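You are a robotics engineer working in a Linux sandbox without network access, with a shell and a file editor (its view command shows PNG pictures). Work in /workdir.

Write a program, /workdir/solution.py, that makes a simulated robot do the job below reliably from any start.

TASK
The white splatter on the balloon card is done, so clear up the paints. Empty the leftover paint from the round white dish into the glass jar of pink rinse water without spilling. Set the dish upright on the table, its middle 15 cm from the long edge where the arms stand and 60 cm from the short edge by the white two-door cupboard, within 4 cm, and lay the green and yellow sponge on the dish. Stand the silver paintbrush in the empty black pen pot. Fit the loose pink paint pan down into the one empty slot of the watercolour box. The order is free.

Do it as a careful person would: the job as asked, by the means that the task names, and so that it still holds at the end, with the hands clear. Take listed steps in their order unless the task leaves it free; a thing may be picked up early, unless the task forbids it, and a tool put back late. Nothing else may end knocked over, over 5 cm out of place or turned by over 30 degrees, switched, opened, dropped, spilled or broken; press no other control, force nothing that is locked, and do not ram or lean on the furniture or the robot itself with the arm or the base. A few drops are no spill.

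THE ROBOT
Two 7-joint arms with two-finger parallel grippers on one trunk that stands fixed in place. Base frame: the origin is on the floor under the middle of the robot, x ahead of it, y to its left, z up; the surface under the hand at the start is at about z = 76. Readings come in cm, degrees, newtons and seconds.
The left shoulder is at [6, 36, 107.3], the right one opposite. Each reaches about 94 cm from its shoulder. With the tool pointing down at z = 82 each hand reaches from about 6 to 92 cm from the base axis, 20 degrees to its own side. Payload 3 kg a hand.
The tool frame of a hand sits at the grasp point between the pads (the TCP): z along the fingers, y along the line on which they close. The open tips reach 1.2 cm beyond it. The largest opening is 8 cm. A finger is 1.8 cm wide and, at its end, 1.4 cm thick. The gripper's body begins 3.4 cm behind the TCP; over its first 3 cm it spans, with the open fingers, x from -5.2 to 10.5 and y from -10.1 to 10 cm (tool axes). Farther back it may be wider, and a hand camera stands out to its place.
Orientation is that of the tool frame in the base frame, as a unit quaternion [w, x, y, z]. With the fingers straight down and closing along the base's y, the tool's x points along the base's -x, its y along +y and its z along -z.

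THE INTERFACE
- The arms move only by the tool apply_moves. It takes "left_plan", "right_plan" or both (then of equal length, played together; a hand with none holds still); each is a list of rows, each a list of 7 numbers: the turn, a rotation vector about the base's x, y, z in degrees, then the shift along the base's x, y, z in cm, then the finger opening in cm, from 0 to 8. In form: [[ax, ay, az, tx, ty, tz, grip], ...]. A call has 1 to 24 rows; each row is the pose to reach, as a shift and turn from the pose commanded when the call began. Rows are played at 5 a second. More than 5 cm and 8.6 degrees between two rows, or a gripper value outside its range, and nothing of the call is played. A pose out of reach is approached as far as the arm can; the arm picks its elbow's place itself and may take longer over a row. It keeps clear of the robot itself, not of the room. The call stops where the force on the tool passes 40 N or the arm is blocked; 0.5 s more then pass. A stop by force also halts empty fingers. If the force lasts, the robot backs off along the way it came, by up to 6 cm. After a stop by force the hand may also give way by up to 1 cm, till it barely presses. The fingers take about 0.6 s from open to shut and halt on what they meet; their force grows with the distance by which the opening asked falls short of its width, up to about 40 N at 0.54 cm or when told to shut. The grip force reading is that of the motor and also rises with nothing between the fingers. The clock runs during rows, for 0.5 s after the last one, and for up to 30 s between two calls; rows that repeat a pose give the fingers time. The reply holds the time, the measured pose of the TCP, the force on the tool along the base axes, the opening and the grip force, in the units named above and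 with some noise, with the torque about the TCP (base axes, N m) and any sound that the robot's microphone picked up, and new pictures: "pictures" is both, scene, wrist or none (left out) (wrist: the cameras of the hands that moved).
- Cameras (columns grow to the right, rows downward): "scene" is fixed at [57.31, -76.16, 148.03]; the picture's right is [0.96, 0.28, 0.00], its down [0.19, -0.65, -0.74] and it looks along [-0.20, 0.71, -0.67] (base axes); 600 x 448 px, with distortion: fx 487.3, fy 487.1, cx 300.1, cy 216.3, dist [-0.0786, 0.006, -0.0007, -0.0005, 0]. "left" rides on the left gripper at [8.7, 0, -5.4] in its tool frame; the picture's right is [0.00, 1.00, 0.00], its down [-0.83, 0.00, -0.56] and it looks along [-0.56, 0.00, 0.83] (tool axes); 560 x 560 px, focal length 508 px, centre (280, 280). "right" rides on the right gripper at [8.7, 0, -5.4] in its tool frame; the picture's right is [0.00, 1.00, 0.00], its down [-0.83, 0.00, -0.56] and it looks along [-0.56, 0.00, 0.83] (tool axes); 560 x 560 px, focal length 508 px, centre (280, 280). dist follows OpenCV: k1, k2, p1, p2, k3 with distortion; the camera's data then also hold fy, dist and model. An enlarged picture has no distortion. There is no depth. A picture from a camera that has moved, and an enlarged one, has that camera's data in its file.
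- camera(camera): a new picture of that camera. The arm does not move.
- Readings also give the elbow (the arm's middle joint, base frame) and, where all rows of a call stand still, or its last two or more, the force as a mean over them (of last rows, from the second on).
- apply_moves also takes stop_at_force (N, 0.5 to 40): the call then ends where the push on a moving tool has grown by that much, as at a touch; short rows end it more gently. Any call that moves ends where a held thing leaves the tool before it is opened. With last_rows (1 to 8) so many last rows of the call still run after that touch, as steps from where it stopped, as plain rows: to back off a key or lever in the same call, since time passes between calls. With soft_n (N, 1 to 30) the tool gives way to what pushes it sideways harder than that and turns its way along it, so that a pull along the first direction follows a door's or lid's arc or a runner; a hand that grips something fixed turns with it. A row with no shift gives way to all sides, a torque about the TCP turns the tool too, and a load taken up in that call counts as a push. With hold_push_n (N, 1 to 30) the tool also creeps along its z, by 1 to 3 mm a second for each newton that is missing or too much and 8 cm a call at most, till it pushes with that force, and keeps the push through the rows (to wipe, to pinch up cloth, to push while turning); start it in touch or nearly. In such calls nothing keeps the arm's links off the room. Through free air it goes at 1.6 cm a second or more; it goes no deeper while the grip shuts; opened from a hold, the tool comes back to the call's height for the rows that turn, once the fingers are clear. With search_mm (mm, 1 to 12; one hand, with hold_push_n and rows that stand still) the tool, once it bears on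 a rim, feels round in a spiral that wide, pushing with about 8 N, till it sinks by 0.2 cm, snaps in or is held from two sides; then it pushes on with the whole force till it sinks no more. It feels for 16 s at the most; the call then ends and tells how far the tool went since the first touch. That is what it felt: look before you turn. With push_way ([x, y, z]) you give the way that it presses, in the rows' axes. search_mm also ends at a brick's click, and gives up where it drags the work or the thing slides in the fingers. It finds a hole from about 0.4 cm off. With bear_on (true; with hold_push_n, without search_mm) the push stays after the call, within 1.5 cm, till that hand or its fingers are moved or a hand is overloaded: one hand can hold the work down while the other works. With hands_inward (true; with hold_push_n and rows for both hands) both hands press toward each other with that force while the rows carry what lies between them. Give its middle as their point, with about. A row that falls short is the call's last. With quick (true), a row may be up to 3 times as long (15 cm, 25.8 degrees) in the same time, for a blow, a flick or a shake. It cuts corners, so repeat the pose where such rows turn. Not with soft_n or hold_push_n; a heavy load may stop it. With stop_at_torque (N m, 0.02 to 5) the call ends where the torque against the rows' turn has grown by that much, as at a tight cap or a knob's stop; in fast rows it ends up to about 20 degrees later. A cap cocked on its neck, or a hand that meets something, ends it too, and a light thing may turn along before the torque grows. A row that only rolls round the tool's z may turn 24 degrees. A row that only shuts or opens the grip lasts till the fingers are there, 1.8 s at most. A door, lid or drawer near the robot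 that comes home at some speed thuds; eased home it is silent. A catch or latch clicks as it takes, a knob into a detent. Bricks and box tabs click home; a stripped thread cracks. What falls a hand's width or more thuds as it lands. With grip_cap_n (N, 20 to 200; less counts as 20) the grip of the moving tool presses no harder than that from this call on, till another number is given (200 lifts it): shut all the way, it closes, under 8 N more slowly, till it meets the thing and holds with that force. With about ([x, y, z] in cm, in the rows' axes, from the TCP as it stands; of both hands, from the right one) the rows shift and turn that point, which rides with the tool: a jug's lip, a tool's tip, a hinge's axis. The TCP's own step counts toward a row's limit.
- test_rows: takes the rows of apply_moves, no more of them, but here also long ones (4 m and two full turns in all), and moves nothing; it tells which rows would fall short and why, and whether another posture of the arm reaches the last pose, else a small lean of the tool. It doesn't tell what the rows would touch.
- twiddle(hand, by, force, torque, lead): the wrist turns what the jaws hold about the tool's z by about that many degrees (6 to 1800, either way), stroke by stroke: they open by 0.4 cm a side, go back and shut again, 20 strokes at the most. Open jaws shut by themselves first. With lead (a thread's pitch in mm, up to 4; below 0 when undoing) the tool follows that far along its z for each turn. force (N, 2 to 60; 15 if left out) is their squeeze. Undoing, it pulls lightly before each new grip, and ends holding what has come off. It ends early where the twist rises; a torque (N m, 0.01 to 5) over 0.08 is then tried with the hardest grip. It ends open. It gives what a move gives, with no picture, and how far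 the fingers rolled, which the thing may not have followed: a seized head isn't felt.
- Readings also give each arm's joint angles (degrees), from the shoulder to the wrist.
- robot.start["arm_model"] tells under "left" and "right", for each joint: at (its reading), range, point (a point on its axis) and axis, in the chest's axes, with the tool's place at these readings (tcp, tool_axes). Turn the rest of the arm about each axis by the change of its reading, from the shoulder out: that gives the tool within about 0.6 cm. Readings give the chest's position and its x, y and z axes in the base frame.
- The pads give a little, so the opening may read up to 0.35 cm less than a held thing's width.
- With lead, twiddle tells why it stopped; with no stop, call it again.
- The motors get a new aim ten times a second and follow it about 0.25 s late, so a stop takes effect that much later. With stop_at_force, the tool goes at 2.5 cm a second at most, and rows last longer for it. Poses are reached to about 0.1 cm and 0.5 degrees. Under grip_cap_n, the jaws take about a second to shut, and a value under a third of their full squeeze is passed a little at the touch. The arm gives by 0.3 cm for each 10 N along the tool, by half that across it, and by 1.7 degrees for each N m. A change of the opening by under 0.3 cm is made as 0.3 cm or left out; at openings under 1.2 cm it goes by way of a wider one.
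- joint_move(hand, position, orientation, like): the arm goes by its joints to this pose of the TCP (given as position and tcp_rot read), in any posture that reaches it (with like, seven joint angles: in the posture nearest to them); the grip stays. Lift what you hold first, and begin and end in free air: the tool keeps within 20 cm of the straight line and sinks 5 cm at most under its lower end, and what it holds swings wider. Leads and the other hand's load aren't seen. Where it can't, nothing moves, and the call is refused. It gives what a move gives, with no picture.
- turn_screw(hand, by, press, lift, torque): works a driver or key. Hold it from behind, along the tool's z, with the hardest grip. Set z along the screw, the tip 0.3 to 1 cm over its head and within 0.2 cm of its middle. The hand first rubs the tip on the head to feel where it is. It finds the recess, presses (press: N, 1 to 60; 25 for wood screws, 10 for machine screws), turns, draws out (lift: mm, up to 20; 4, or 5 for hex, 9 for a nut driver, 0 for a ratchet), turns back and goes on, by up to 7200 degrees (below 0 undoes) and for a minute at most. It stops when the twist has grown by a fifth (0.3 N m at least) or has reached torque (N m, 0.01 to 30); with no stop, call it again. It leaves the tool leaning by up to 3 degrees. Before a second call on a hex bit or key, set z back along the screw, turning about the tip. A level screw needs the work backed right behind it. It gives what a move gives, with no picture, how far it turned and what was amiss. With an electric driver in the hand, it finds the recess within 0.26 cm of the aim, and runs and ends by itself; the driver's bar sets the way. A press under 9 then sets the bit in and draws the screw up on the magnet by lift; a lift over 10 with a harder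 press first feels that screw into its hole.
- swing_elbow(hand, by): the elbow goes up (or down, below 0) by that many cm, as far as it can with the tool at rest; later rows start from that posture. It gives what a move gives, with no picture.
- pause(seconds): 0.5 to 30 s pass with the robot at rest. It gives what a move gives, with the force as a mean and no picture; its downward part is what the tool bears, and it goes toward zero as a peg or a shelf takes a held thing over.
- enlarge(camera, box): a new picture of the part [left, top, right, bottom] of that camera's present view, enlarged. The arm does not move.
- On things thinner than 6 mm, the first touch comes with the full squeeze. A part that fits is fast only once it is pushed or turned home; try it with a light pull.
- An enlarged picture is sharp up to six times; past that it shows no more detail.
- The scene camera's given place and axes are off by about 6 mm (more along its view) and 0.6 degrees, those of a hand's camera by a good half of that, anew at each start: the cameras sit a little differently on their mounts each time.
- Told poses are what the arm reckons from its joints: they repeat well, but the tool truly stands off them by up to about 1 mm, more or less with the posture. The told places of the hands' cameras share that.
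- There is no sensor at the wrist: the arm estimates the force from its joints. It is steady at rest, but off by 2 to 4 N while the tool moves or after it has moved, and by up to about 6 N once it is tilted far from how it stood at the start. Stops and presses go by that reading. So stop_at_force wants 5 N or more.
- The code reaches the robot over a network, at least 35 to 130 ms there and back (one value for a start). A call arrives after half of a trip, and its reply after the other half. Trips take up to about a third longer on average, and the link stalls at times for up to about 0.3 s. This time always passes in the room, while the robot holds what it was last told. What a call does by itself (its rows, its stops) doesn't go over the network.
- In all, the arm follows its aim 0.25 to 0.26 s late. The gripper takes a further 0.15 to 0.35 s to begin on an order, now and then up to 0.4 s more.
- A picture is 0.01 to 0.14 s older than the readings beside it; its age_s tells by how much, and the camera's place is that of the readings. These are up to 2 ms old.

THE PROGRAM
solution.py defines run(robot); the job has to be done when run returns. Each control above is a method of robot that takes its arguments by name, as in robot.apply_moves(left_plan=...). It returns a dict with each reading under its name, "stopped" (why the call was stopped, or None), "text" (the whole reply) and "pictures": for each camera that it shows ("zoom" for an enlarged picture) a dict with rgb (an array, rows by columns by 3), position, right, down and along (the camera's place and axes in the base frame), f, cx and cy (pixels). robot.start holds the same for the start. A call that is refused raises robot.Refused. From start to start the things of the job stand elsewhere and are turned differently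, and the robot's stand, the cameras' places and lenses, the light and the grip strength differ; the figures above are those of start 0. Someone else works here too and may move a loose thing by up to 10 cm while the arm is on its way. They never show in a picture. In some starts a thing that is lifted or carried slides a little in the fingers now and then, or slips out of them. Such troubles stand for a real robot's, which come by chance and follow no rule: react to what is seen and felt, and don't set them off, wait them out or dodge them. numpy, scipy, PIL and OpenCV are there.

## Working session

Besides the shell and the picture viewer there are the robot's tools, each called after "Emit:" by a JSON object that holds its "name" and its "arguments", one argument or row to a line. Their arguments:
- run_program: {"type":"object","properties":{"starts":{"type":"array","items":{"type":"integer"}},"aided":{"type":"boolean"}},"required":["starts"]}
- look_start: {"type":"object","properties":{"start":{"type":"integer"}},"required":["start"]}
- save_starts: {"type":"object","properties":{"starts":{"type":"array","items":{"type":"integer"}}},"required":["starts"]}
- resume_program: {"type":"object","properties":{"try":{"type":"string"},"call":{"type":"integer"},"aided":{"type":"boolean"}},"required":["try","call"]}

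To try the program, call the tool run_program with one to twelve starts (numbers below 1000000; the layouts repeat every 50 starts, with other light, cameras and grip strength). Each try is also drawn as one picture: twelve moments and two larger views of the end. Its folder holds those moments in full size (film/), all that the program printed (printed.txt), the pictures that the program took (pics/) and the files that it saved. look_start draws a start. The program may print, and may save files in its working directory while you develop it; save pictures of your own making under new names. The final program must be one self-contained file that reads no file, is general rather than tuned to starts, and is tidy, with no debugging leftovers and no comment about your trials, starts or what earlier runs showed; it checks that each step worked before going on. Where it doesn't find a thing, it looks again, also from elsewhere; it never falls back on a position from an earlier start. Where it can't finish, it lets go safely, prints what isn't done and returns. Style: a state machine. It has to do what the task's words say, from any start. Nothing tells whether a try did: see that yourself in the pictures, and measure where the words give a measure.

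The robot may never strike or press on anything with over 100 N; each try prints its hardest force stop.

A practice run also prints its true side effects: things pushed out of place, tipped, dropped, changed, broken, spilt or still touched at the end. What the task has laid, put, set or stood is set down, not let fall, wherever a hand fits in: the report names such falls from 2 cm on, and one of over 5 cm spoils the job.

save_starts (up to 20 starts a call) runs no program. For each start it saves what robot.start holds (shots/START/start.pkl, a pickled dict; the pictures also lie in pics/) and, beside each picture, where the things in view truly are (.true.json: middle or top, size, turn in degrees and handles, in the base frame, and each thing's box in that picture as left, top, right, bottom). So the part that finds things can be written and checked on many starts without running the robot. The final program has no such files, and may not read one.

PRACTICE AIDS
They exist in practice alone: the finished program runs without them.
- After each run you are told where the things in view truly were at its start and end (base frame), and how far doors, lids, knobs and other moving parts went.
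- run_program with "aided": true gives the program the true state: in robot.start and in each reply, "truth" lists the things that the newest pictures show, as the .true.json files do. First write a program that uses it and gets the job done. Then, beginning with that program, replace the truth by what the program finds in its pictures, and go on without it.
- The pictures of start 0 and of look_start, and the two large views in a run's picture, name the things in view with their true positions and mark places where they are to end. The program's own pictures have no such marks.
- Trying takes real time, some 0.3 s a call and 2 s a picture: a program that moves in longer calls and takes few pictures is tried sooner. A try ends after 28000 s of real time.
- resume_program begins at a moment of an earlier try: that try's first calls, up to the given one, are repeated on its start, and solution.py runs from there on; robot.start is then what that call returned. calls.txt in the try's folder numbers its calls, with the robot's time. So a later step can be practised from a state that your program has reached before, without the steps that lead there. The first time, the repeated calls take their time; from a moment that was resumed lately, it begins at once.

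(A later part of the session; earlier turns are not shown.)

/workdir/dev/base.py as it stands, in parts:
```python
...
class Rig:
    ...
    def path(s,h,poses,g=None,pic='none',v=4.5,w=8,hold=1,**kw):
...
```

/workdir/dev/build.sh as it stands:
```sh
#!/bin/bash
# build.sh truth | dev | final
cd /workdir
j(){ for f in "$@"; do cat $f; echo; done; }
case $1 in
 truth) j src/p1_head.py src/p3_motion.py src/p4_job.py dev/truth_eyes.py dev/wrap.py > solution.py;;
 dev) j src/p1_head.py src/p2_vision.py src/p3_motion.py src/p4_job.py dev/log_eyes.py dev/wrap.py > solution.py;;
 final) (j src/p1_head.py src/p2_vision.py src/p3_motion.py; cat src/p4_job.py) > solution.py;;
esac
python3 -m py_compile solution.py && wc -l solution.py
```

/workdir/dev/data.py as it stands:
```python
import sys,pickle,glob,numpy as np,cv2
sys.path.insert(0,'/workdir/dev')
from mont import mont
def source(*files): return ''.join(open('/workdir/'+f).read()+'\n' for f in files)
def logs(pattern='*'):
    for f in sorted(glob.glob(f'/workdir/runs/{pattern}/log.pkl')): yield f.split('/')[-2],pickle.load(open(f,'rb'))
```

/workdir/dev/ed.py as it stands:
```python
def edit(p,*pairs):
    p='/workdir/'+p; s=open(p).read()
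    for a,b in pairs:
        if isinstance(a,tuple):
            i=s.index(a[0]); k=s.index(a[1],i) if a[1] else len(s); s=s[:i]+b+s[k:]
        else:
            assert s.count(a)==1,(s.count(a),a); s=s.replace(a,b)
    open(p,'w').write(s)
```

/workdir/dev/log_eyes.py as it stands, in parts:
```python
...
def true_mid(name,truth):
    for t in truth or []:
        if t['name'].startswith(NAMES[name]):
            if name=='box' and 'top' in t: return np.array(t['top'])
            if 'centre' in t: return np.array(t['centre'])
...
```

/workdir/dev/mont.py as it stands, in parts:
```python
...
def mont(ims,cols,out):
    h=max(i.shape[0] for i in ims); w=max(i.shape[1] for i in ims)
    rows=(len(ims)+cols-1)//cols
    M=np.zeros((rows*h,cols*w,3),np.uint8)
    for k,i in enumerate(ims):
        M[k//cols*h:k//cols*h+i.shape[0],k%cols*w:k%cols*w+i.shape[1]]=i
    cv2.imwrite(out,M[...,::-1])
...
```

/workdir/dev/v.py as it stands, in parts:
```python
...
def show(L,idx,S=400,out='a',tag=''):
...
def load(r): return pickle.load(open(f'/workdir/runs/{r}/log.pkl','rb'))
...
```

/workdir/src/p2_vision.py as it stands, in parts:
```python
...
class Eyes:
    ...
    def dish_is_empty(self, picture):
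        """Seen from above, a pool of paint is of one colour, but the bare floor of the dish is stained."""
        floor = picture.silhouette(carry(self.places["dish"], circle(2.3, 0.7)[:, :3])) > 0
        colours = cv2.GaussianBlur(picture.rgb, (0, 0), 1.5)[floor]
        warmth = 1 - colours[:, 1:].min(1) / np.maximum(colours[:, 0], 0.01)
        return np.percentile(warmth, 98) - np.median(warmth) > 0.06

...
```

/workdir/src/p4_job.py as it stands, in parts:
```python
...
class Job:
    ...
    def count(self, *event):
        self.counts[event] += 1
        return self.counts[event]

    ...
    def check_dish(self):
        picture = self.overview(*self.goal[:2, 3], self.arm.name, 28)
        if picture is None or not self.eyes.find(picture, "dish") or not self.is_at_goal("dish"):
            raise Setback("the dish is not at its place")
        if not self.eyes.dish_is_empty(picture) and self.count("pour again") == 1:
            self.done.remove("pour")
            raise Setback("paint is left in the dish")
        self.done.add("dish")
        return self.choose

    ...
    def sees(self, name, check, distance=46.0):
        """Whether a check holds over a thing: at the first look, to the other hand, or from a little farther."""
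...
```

Emit:
{"name": "run_program", "arguments": {
  "starts": [50,51,52,53,54,55,56,57,58,27],
  "aided": true
}}

```text
start 50: the program ran to its end; ended at 373 s after 206 calls; force stops 0; side effects: none; picture: runs/023_start50/film.png
truly, at the start (base frame, cm): rose paint pan middle [29.1, -35.0, 76.6], turned 38.0 degrees; slot of the rose pan in the watercolour box top [73.6, -10.0, 76.8], turned -60.0 degrees; mixing dish middle [22.2, -9.5, 77.4], turned 9.0 degrees; rinsing jar middle [37.2, 32.7, 81.0], turned 161.0 degrees; craft table top [62.0, -25.0, 76.0], turned -90.0 degrees; round paintbrush middle [62.6, -25.1, 77.7], turned 90.0 degrees; sponge middle [23.8, -22.3, 77.6]; pen pot middle [36.5, 11.5, 80.9], turned -89.0 degrees; cobalt paint pan middle [55.4, 4.9, 77.3], turned -60.0 degrees; olive paint pan middle [59.0, 7.0, 77.3], turned -60.0 degrees; ochre paint pan middle [51.7, 2.8, 77.3], turned -60.0 degrees; crimson paint pan middle [62.7, 9.1, 77.3], turned -60.0 degrees; violet paint pan middle [58.1, 0.1, 77.4], turned -60.0 degrees; pine paint pan middle [61.7, 2.2, 77.4], turned -60.0 degrees; rust paint pan middle [54.4, -2.0, 77.4], turned -60.0 degrees; orange paint pan middle [65.4, 4.3, 77.3], turned -60.0 degrees
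truly, at the end (base frame, cm): rose paint pan middle [73.5, -9.8, 77.4], turned -60.0 degrees; slot of the rose pan in the watercolour box top [73.5, -9.9, 76.8], turned -60.0 degrees; mixing dish middle [32.9, -0.3, 77.4], turned -35.0 degrees; rinsing jar middle [37.2, 32.7, 81.0], turned 161.0 degrees; craft table top [62.0, -25.0, 76.0], turned -90.0 degrees; round paintbrush middle [35.1, 13.7, 85.3], turned 120.0 degrees; pen pot top [36.5, 11.5, 76.4], turned -89.0 degrees; sponge middle [32.8, -0.2, 80.4]
truly, parts that move: water mister trigger turns from 0 (shut) to 20 (open) degrees: -0 at the start, -0 to -0 on the way, -0 at the end
[cam 1.16 [ 0.2 -0.   0.9]] [cam 1.11 [0.1 0.2 1. ]] @27:take_pan @40:fit_pan [rel [0.04 0.03 0.04]] @57:take_dish @77:pour @101:set_dish @116:take_sponge @127:lay_sponge @143:take_brush @163:stand_brush @179:inspect @200:park calls 206 wall 577 cpu 55

start 51: the program ran to its end; ended at 405 s after 226 calls; force stops 0; side effects: none; picture: runs/023_start51/film.png
truly, at the start (base frame, cm): rose paint pan middle [37.8, -30.2, 76.6], turned 26.0 degrees; slot of the rose pan in the watercolour box top [78.6, -5.0, 76.8], turned -60.0 degrees; mixing dish middle [41.1, -3.6, 77.4], turned -140.0 degrees; rinsing jar middle [28.0, 37.2, 81.0], turned 38.0 degrees; craft table top [67.0, -20.0, 76.0], turned -90.0 degrees; round paintbrush middle [67.6, -20.2, 77.7], turned 90.0 degrees; pen pot top [43.7, 37.8, 76.4], turned 134.0 degrees; sponge middle [28.1, -19.4, 77.6]; crimson paint pan middle [67.7, 14.0, 77.3], turned -60.0 degrees; olive paint pan middle [64.0, 12.0, 77.3], turned -60.0 degrees; cobalt paint pan middle [60.4, 9.9, 77.3], turned -60.0 degrees; balloon card middle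 [64.6, -18.8, 76.0], turned -90.0 degrees; pen pot middle [43.7, 37.8, 80.9], turned 134.0 degrees; orange paint pan middle [70.4, 9.3, 77.3], turned -60.0 degrees; ochre paint pan middle [56.7, 7.8, 77.3], turned -60.0 degrees; pine paint pan middle [66.7, 7.2, 77.4], turned -60.0 degrees
truly, at the end (base frame, cm): rose paint pan middle [78.5, -5.0, 77.4], turned 120.0 degrees; slot of the rose pan in the watercolour box top [78.5, -5.0, 76.8], turned -60.0 degrees; mixing dish middle [37.7, 4.6, 77.4], turned -170.0 degrees; rinsing jar middle [28.0, 37.2, 81.0], turned 38.0 degrees; craft table top [67.0, -20.0, 76.0], turned -90.0 degrees; round paintbrush middle [42.6, 40.0, 85.3], turned 120.0 degrees; pen pot top [43.7, 37.7, 76.4], turned 134.0 degrees; sponge middle [37.7, 4.8, 80.4]
truly, parts that move: stamp press lid turns from 0 (shut) to 178 (open) degrees: -0.2 at the start, -0.2 to -0.2 on the way, -0.2 at the end
[cam 1.17 [ 0.1 -0.2 -0.1]] [cam 1.09 [ 0.5  0.1 -0.3]] @27:take_pan @46:fit_pan [rel [-0.03 -0.04 -0.04]] @63:take_dish @75:pour    stop @77 apply_moves stopped in row 7 (left hand): the held thing left the tool; the commanded pose is now the 
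pour: the left arm was stopped: stopped in row 7 (left hand): the held thing left the tool; the commanded pose is now the measured one
@77:recover @81:take_dish @98:pour @122:set_dish @137:take_sponge @148:lay_sponge @164:take_brush [find brush off [-0.09  0.84  0.07] #47] @185:stand_brush @201:inspect @220:park calls 226 wall 587 cpu 60

start 52: the program ran to its end; ended at 386 s after 212 calls; force stops 0; side effects: none; picture: runs/023_start52/film.png
truly, at the start (base frame, cm): rose paint pan middle [31.6, -4.8, 76.6], turned 29.0 degrees; slot of the rose pan in the watercolour box top [73.6, -5.0, 76.8], turned -60.0 degrees; mixing dish middle [41.6, -0.8, 77.4], turned -173.0 degrees; rinsing jar middle [36.9, 31.0, 81.0], turned 59.0 degrees; craft table top [62.0, -20.0, 76.0], turned -90.0 degrees; round paintbrush middle [62.6, -20.1, 77.7], turned 90.0 degrees; sponge middle [30.2, -18.1, 77.6]
truly, at the end (base frame, cm): rose paint pan middle [73.4, -4.8, 77.4], turned 119.0 degrees; slot of the rose pan in the watercolour box top [73.4, -5.0, 76.8], turned -60.0 degrees; mixing dish middle [33.4, 5.1, 77.4], turned -174.0 degrees; rinsing jar middle [36.9, 31.0, 81.0], turned 59.0 degrees; craft table top [62.0, -20.0, 76.0], turned -90.0 degrees; round paintbrush middle [21.6, 24.3, 85.3], turned 124.0 degrees; pen pot top [23.2, 22.2, 76.4], turned -175.0 degrees; sponge middle [33.3, 5.1, 80.4]; happy birthday stamp middle [52.5, -67.0, 77.4], turned -86.0 degrees
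truly, parts that move: stamp press lid turns from 0 (shut) to 178 (open) degrees: -0.2 at the start, -0.2 to -0.2 on the way, -0.2 at the end
[cam 1.17 [ 0.   0.3 -0.4]] [cam 1.14 [-0.2  0.   0.1]] @27:take_pan pan: the pan is not where it was seen
@47:fit_pan [rel [ 0.    0.12 -0.05]] @64:take_dish @83:pour @106:set_dish @120:take_sponge @131:lay_sponge @147:take_brush @168:stand_brush @184:inspect @207:park calls 212 wall 587 cpu 58

start 53: the program ran to its end; ended at 340 s after 191 calls; force stops 0; side effects: none; picture: runs/023_start53/film.png
truly, at the start (base frame, cm): rose paint pan middle [43.5, -18.4, 76.6], turned -131.0 degrees; slot of the rose pan in the watercolour box top [73.6, -5.0, 76.8], turned -60.0 degrees; mixing dish middle [38.5, 0.1, 77.4], turned 134.0 degrees; rinsing jar middle [36.0, 30.1, 81.0], turned -95.0 degrees; craft table top [62.0, -20.0, 76.0], turned -90.0 degrees; round paintbrush middle [62.6, -20.2, 77.7], turned 90.0 degrees; pen pot top [62.3, 24.6, 76.4], turned -99.0 degrees; sponge middle [33.0, -17.2, 77.6]; pen pot middle [62.3, 24.6, 80.9], turned -99.0 degrees; olive paint pan middle [59.0, 12.0, 77.3], turned -60.0 degrees; crimson paint pan middle [62.7, 14.0, 77.3], turned -60.0 degrees; cobalt paint pan middle [55.4, 9.9, 77.3], turned -60.0 degrees; ochre paint pan middle [51.7, 7.8, 77.3], turned -60.0 degrees; pine paint pan middle [61.7, 7.2, 77.4], turned -60.0 degrees; orange paint pan middle [65.4, 9.3, 77.3], turned -60.0 degrees; violet paint pan middle [58.1, 5.1, 77.4], turned -60.0 degrees
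truly, at the end (base frame, cm): rose paint pan middle [73.5, -5.0, 77.4], turned 119.0 degrees; slot of the rose pan in the watercolour box top [73.5, -5.0, 76.8], turned -60.0 degrees; mixing dish middle [33.0, 5.1, 77.4], turned 135.0 degrees; rinsing jar middle [36.0, 30.1, 81.0], turned -95.0 degrees; craft table top [62.0, -20.0, 76.0], turned -90.0 degrees; round paintbrush middle [61.9, 26.7, 85.3], turned 102.0 degrees; pen pot top [62.4, 24.1, 76.4], turned -99.0 degrees; sponge middle [32.9, 5.2, 80.4]; happy birthday stamp middle [52.5, -67.0, 77.4], turned -86.0 degrees
[cam 1.15 [-0.3  0.1  0. ]] [cam 1.15 [ 0.2 -0.1  0.5]] @27:take_pan @45:fit_pan [rel [ 0.02 -0.09 -0.03]] @62:take_dish @74:pour @97:set_dish @112:take_sponge @123:lay_sponge @139:take_brush @151:stand_brush @167:inspect @187:park calls 191 wall 566 cpu 55

start 54: the program ran to its end; ended at 417 s after 229 calls; force stops 0; side effects: none; picture: runs/023_start54/film.png
truly, at the start (base frame, cm): rose paint pan middle [45.2, 0.2, 76.6], turned 175.0 degrees; slot of the rose pan in the watercolour box top [83.6, -5.0, 76.8], turned -60.0 degrees; mixing dish middle [34.4, 4.0, 77.4], turned -131.0 degrees; rinsing jar middle [47.3, 28.8, 81.0], turned -179.0 degrees; craft table top [72.0, -20.0, 76.0], turned -90.0 degrees; round paintbrush middle [72.6, -20.2, 77.7], turned 90.0 degrees; pen pot top [75.9, 25.3, 76.4], turned -41.0 degrees; sponge middle [30.9, -17.1, 77.6]; pen pot middle [75.9, 25.3, 80.9], turned -41.0 degrees; watercolour box lid middle [67.0, 48.5, 76.7], turned -87.0 degrees; large wash brush middle [86.3, 51.6, 86.3], turned -74.0 degrees
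truly, at the end (base frame, cm): rose paint pan middle [83.4, -5.0, 77.4], turned -61.0 degrees; slot of the rose pan in the watercolour box top [83.4, -5.0, 76.8], turned -61.0 degrees; mixing dish middle [43.0, 4.9, 77.4], turned -131.0 degrees; rinsing jar middle [47.3, 28.8, 81.0], turned -179.0 degrees; craft table top [72.0, -20.0, 76.0], turned -90.0 degrees; round paintbrush middle [76.7, 22.8, 85.3], turned -78.0 degrees; pen pot top [75.9, 25.3, 76.4], turned -40.0 degrees; sponge middle [42.9, 5.2, 80.4]
truly, parts that move: water mister trigger turns from 0 (shut) to 20 (open) degrees: -0 at the start, -0 to -0 on the way, -0 at the end
[cam 1.18 [0.  0.  0.1]] [cam 1.13 [ 0.  -0.1 -0.7]] @27:take_pan @40:fit_pan [rel [-0.08  0.04  0.  ]] @57:take_dish @74:pour @97:set_dish @111:take_sponge    stop @119 apply_moves stopped in row 4 (left hand): the held thing left the tool; the commanded pose is now the 
@123:lay_sponge @139:take_brush @139:relay-brush @167:take_brush @187:stand_brush @203:inspect @225:park calls 229 wall 614 cpu 61

start 55: the program ran to its end; ended at 378 s after 202 calls; force stops 0; side effects: none; picture: runs/023_start55/film.png
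truly, at the start (base frame, cm): rose paint pan middle [32.0, -19.9, 76.6], turned 44.0 degrees; slot of the rose pan in the watercolour box top [73.6, -5.0, 76.8], turned -60.0 degrees; mixing dish middle [34.7, 1.4, 77.4], turned 61.0 degrees; rinsing jar middle [24.5, 26.1, 81.0], turned 150.0 degrees; craft table top [62.0, -20.0, 76.0], turned -90.0 degrees; round paintbrush middle [62.6, -20.2, 77.7], turned 90.0 degrees; sponge middle [22.2, -10.8, 77.6]; balloon card middle [59.6, -18.8, 76.0], turned -90.0 degrees; white paint pan middle [62.6, -11.3, 77.4], turned -60.0 degrees; black paint pan middle [59.8, -6.5, 77.4], turned -60.0 degrees; purple paint pan middle [66.2, -9.2, 77.4], turned -60.0 degrees; indigo paint pan middle [63.5, -4.4, 77.4], turned -60.0 degrees; sepia paint pan middle [57.1, -1.7, 77.4], turned -60.0 degrees; pen pot middle [40.8, 30.5, 80.9], turned -10.0 degrees; sky blue paint pan middle [69.9, -7.1, 77.4], turned -60.0 degrees
truly, at the end (base frame, cm): rose paint pan middle [73.4, -5.1, 77.4], turned -61.0 degrees; slot of the rose pan in the watercolour box top [73.4, -5.1, 76.8], turned -61.0 degrees; mixing dish middle [33.2, 5.0, 77.4], turned 60.0 degrees; rinsing jar middle [24.5, 26.1, 81.0], turned 150.0 degrees; craft table top [62.0, -20.0, 76.0], turned -90.0 degrees; round paintbrush middle [40.3, 33.1, 85.3], turned 101.0 degrees; pen pot top [40.8, 30.5, 76.4], turned -10.0 degrees; sponge middle [33.1, 5.0, 80.4]; happy birthday stamp middle [52.5, -67.0, 77.4], turned -86.0 degrees
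truly, parts that move: water mister trigger turns from 0 (shut) to 20 (open) degrees: -0 at the start, -0 to -0 on the way, -0 at the end
[cam 1.14 [ 0.   0.2 -0.1]] [cam 1.12 [0.1 0.  0.4]] @27:take_pan @45:fit_pan [rel [-0.07 -0.01 -0.06]] @62:take_dish @83:pour @106:set_dish @121:take_sponge @141:lay_sponge @157:take_brush @169:stand_brush @185:inspect @197:park calls 202 wall 651 cpu 56

start 56: the program ran to its end; ended at 382 s after 212 calls; force stops 0; side effects: none; picture: runs/023_start56/film.png
truly, at the start (base frame, cm): rose paint pan middle [25.0, -36.6, 76.6], turned -136.0 degrees; slot of the rose pan in the watercolour box top [73.5, -10.0, 76.8], turned -60.0 degrees; mixing dish middle [31.9, 1.9, 77.4], turned -131.0 degrees; rinsing jar middle [51.8, 20.6, 81.0], turned -155.0 degrees; craft table top [62.0, -25.0, 76.0], turned -90.0 degrees; round paintbrush middle [62.6, -25.2, 77.7], turned 90.0 degrees; pen pot top [25.4, 23.7, 76.4], turned -5.0 degrees; sponge middle [24.2, -18.1, 77.6]; cobalt paint pan middle [55.4, 4.9, 77.3], turned -60.0 degrees; olive paint pan middle [59.0, 7.0, 77.3], turned -60.0 degrees; ochre paint pan middle [51.7, 2.8, 77.3], turned -60.0 degrees; crimson paint pan middle [62.7, 9.0, 77.3], turned -60.0 degrees; violet paint pan middle [58.1, 0.1, 77.4], turned -60.0 degrees; pine paint pan middle [61.7, 2.2, 77.4], turned -60.0 degrees; rust paint pan middle [54.4, -2.0, 77.4], turned -60.0 degrees; orange paint pan middle [65.4, 4.3, 77.3], turned -60.0 degrees
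truly, at the end (base frame, cm): rose paint pan middle [73.2, -10.1, 77.4], turned 119.0 degrees; slot of the rose pan in the watercolour box top [73.2, -10.2, 76.8], turned -61.0 degrees; mixing dish middle [33.1, 0.1, 77.4], turned -133.0 degrees; rinsing jar middle [51.8, 20.6, 81.0], turned -155.0 degrees; craft table top [62.0, -25.0, 76.0], turned -90.0 degrees; round paintbrush middle [24.2, 25.8, 85.3], turned 121.0 degrees; pen pot top [25.5, 23.5, 76.4], turned -5.0 degrees; sponge middle [33.2, 0.1, 80.4]; happy birthday stamp middle [52.5, -72.0, 77.4], turned -86.0 degrees
[cam 1.15 [0.2 0.1 0.1]] [cam 1.11 [-0.2  0.2 -0.5]] @27:take_pan @41:fit_pan [rel [ 0.02 -0.08  0.04]] @55:fit_pan [rel [ 0.06 -0.06 -0.07]] @71:take_dish @88:pour @111:set_dish @125:take_sponge @136:lay_sponge [stay dish 0.59 n424 #46] @152:take_brush @173:stand_brush @189:inspect @206:park calls 212 wall 583 cpu 57

start 57: the program ran to its end; ended at 362 s after 201 calls; force stops 0; side effects: none; picture: runs/023_start57/film.png
truly, at the start (base frame, cm): rose paint pan middle [48.6, -43.2, 76.6], turned 14.0 degrees; slot of the rose pan in the watercolour box top [73.6, -10.0, 76.8], turned -60.0 degrees; mixing dish middle [38.2, -1.9, 77.4], turned 114.0 degrees; rinsing jar middle [25.1, 11.8, 81.0], turned -88.0 degrees; craft table top [62.0, -25.0, 76.0], turned -90.0 degrees; round paintbrush middle [62.6, -25.1, 77.7], turned 90.0 degrees; sponge middle [41.8, -23.0, 77.6]; ochre paint pan middle [51.7, 2.8, 77.3], turned -60.0 degrees; cobalt paint pan middle [55.4, 4.9, 77.3], turned -60.0 degrees
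truly, at the end (base frame, cm): rose paint pan middle [73.6, -10.0, 77.4], turned 119.0 degrees; slot of the rose pan in the watercolour box top [73.5, -10.0, 76.8], turned -60.0 degrees; mixing dish middle [32.4, -0.1, 77.4], turned 111.0 degrees; rinsing jar middle [25.1, 11.8, 81.0], turned -88.0 degrees; craft table top [62.0, -25.0, 76.0], turned -90.0 degrees; round paintbrush middle [61.1, 22.3, 85.3], turned 100.0 degrees; pen pot top [61.7, 19.7, 76.4], turned 102.0 degrees; sponge middle [32.3, 0.1, 80.4]; happy birthday stamp middle [52.5, -72.0, 77.4], turned -86.0 degrees
truly, parts that move: water mister trigger turns from 0 (shut) to 20 (open) degrees: -0 at the start, -0 to -0 on the way, -0 at the end
[cam 1.16 [-0.2 -0.1 -0.4]] [cam 1.10 [-0.2  0.1  0.3]] @27:take_pan @41:fit_pan [rel [ 0.01 -0.01 -0.02]] @58:take_dish @78:pour @100:set_dish @114:take_sponge @125:lay_sponge @141:take_brush @162:stand_brush @178:inspect @195:park calls 201 wall 447 cpu 56

start 58: the program ran to its end; ended at 341 s after 192 calls; force stops 0; side effects: none; picture: runs/023_start58/film.png
truly, at the start (base frame, cm): rose paint pan middle [49.4, -28.7, 76.6], turned 5.0 degrees; slot of the rose pan in the watercolour box top [78.6, -5.0, 76.8], turned -60.0 degrees; mixing dish middle [35.8, 0.4, 77.4], turned -128.0 degrees; rinsing jar middle [40.4, 35.8, 81.0], turned 34.0 degrees; craft table top [67.0, -20.0, 76.0], turned -90.0 degrees; round paintbrush middle [67.6, -20.2, 77.7], turned 90.0 degrees; pen pot top [66.2, 25.4, 76.4], turned -40.0 degrees; sponge middle [27.9, -17.7, 77.6]; ochre paint pan middle [56.7, 7.8, 77.3], turned -60.0 degrees; pen pot middle [66.2, 25.4, 80.9], turned -40.0 degrees; cobalt paint pan middle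 [60.4, 9.9, 77.3], turned -60.0 degrees; olive paint pan middle [64.0, 12.0, 77.3], turned -60.0 degrees; rust paint pan middle [59.4, 3.0, 77.4], turned -60.0 degrees; violet paint pan middle [63.1, 5.1, 77.4], turned -60.0 degrees; crimson paint pan middle [67.7, 14.0, 77.3], turned -60.0 degrees; pine paint pan middle [66.7, 7.2, 77.4], turned -60.0 degrees
truly, at the end (base frame, cm): rose paint pan middle [78.3, -5.0, 77.4], turned 119.0 degrees; slot of the rose pan in the watercolour box top [78.4, -5.1, 76.8], turned -61.0 degrees; mixing dish middle [37.8, 4.6, 77.4], turned -130.0 degrees; rinsing jar middle [40.4, 35.8, 81.0], turned 34.0 degrees; craft table top [67.0, -20.0, 76.0], turned -90.0 degrees; round paintbrush middle [65.4, 27.9, 85.3], turned 102.0 degrees; pen pot top [66.2, 25.4, 76.4], turned -40.0 degrees; sponge middle [37.7, 4.7, 80.4]
[cam 1.19 [-0.1  0.  -0.1]] [cam 1.14 [-0.   0.   0.1]] @27:take_pan @39:fit_pan [rel [-0.03  0.03  0.04]] @56:take_dish @75:pour @98:set_dish @113:take_sponge @124:lay_sponge @140:take_brush @152:stand_brush @168:inspect @188:park calls 192 wall 556 cpu 54

start 27: the program ran to its end; ended at 466 s after 267 calls; force stops 0; side effects: none; picture: runs/023_start27/film.png
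truly, at the start (base frame, cm): rose paint pan middle [48.8, -25.6, 76.6], turned -78.0 degrees; slot of the rose pan in the watercolour box top [78.6, 0.0, 76.8], turned -60.0 degrees; mixing dish middle [29.8, 1.5, 77.4], turned -62.0 degrees; rinsing jar middle [33.1, 24.5, 81.0], turned 145.0 degrees; craft table top [67.0, -15.0, 76.0], turned -90.0 degrees; round paintbrush middle [67.6, -15.2, 77.7], turned 90.0 degrees; pen pot top [52.8, 31.9, 76.4], turned 125.0 degrees; sponge middle [28.7, -21.9, 77.6]; pen pot middle [52.8, 31.9, 80.9], turned 125.0 degrees; crimson paint pan middle [67.7, 19.0, 77.3], turned -60.0 degrees
truly, at the end (base frame, cm): rose paint pan middle [78.4, 0.0, 77.4], turned -60.0 degrees; slot of the rose pan in the watercolour box top [78.4, -0.1, 76.8], turned -61.0 degrees; mixing dish middle [37.8, 9.7, 77.4], turned -73.0 degrees; rinsing jar middle [33.1, 24.5, 81.0], turned 145.0 degrees; craft table top [67.0, -15.0, 76.0], turned -90.0 degrees; round paintbrush middle [52.6, 34.5, 85.3], turned 98.0 degrees; pen pot top [52.8, 31.9, 76.4], turned 125.0 degrees; sponge middle [37.5, 9.7, 80.4]
[cam 1.18 [ 0.  -0.  -1.1]] [cam 1.10 [-0.1 -0.3 -0.2]] @27:take_pan @45:fit_pan [rel [ 0.02 -0.02  0.14]] [pan_is_seated False #16] pan: the pan is not down in its slot
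@62:recover @62:take_pan [pan_is_seated False #17] @76:take_dish @96:pour @118:set_dish [dish_is_empty False #33] dish: paint is left in the dish
@132:recover @132:take_dish @147:pour @169:set_dish @183:take_sponge @194:lay_sponge @211:take_brush @223:stand_brush @239:inspect [pan_is_seated False #69] @262:park calls 267 wall 694 cpu 65
```

```bash
cd /workdir && export OMP_NUM_THREADS=1 OPENBLAS_NUM_THREADS=1 && sed -n '72,82p' runs/023_start51/calls.txt | cut -c1-260; sed -n '116,124p' runs/023_start54/calls.txt | cut -c1-260; python3 dev/v.py 023_start51 | tr ' ' '\n' | sed -n '17,38p' | tr '\n' ' '; python3 - <<'E'
import sys; sys.path.insert(0,'dev')
from v import *
L=load('023_start51')
for i in range(17,25): print(i,true_mid('dish',L[i]['truth']),L[i]['tool'][:3,3],L[i]['gap'])
ims=show(L,[18,19,20,22,23,35],400,None)+show(load('023_start27'),[33,48],400,None)
mont(ims,4,'/workdir/view/a.png')
E
```

```text
72 140.0 s apply_moves
73 141.1 s pause
74 143.1 s apply_moves
75 143.1 s camera
76 143.8 s test_rows
77 145.4 s apply_moves
78 147.0 s pause
79 148.8 s apply_moves
80 150.6 s apply_moves
81 151.8 s apply_moves
82 152.7 s joint_move
116 215.6 s apply_moves
117 215.6 s camera
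118 218.8 s apply_moves
119 220.4 s apply_moves
120 221.8 s apply_moves
121 222.8 s pause
122 224.8 s apply_moves
123 224.8 s camera
124 225.1 s test_rows
16@63:check_pan/slot3.23,pan1.51 17@68:look_at/dish1.87 18@70:look_at/dish1.55 19@75:find_held/hdish1.04 20@86:overview/dish1.87 21@91:look_at/dish1.60 22@93:look_at/dish1.51 23@98:find_held/hdish0.90 24@104:find_held/hdish1.00 25@105:watch/ 26@106:look_at/jar1.49 27@108:watch/ 28@110:watch/ 29@112:watch/ 30@114:watch/ 31@116:watch/ 32@118:watch/ 33@122:find_held/hdish1.08 34@126:find_held/hdish0.80 35@137:overview/dish1.91 36@141:look_at/sponge1.33 37@143:look_at/sponge1.15 17 [41.1 -3.6 77.4] [51.12 -1.36 91.1 ] 2.65
18 [41.1 -3.6 77.4] [46.77 -1.98 82.16] 2.65
19 [41.3 -3.5 80.2] [45.17 -2.67 81.51] 0.43
20 [41.5 -3.6 77.4] [ 43.34  -6.91 116.61] 8.0
21 [41.5 -3.6 77.4] [51.14 -0.98 91.09] 2.62
22 [41.5 -3.6 77.4] [47.2  -2.05 82.13] 2.62
23 [41.6 -3.5 80.3] [45.47 -2.62 81.62] 0.43
24 [27.9 32.7 91.3] [31.82 33.47 92.58] 0.43
```

View /workdir/view/a.png

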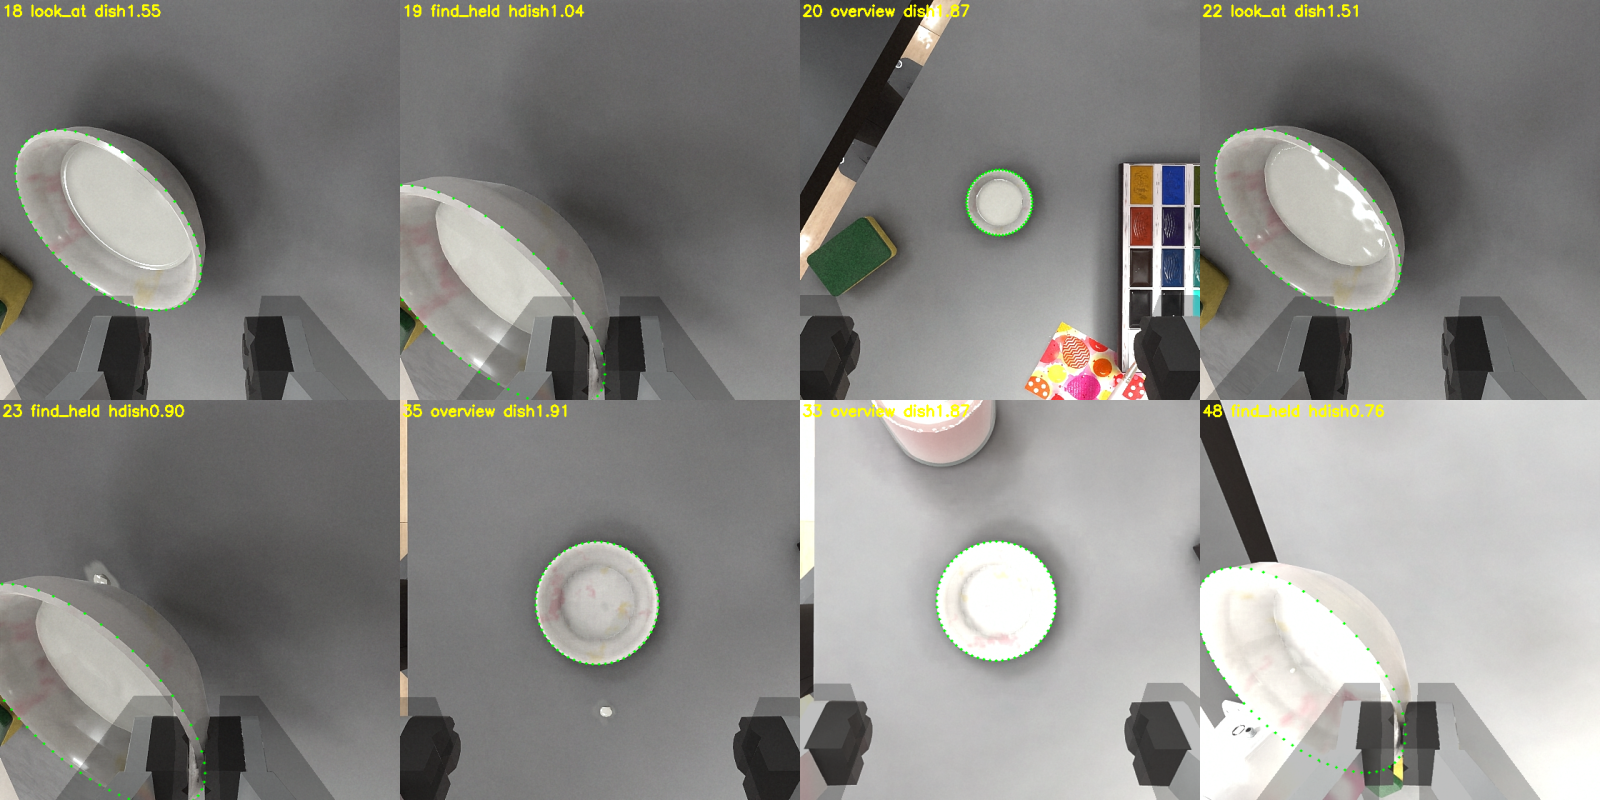

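```bash
cd /workdir && export OMP_NUM_THREADS=1 OPENBLAS_NUM_THREADS=1 && cat > dev/t2.py <<'E'
from ed import edit
edit('src/p4_job.py',
('''        if not self.eyes.dish_is_empty(picture) and self.count("pour again") == 1:
''','''        empty = self.eyes.dish_is_empty(picture) or self.sees("dish", self.eyes.dish_is_empty, 28)
        if not empty and self.count("pour again") == 1:
'''))
E
python3 dev/t2.py; bash dev/build.sh dev; rm -rf runs/023*/pics
```

```text
1678 solution.py
```

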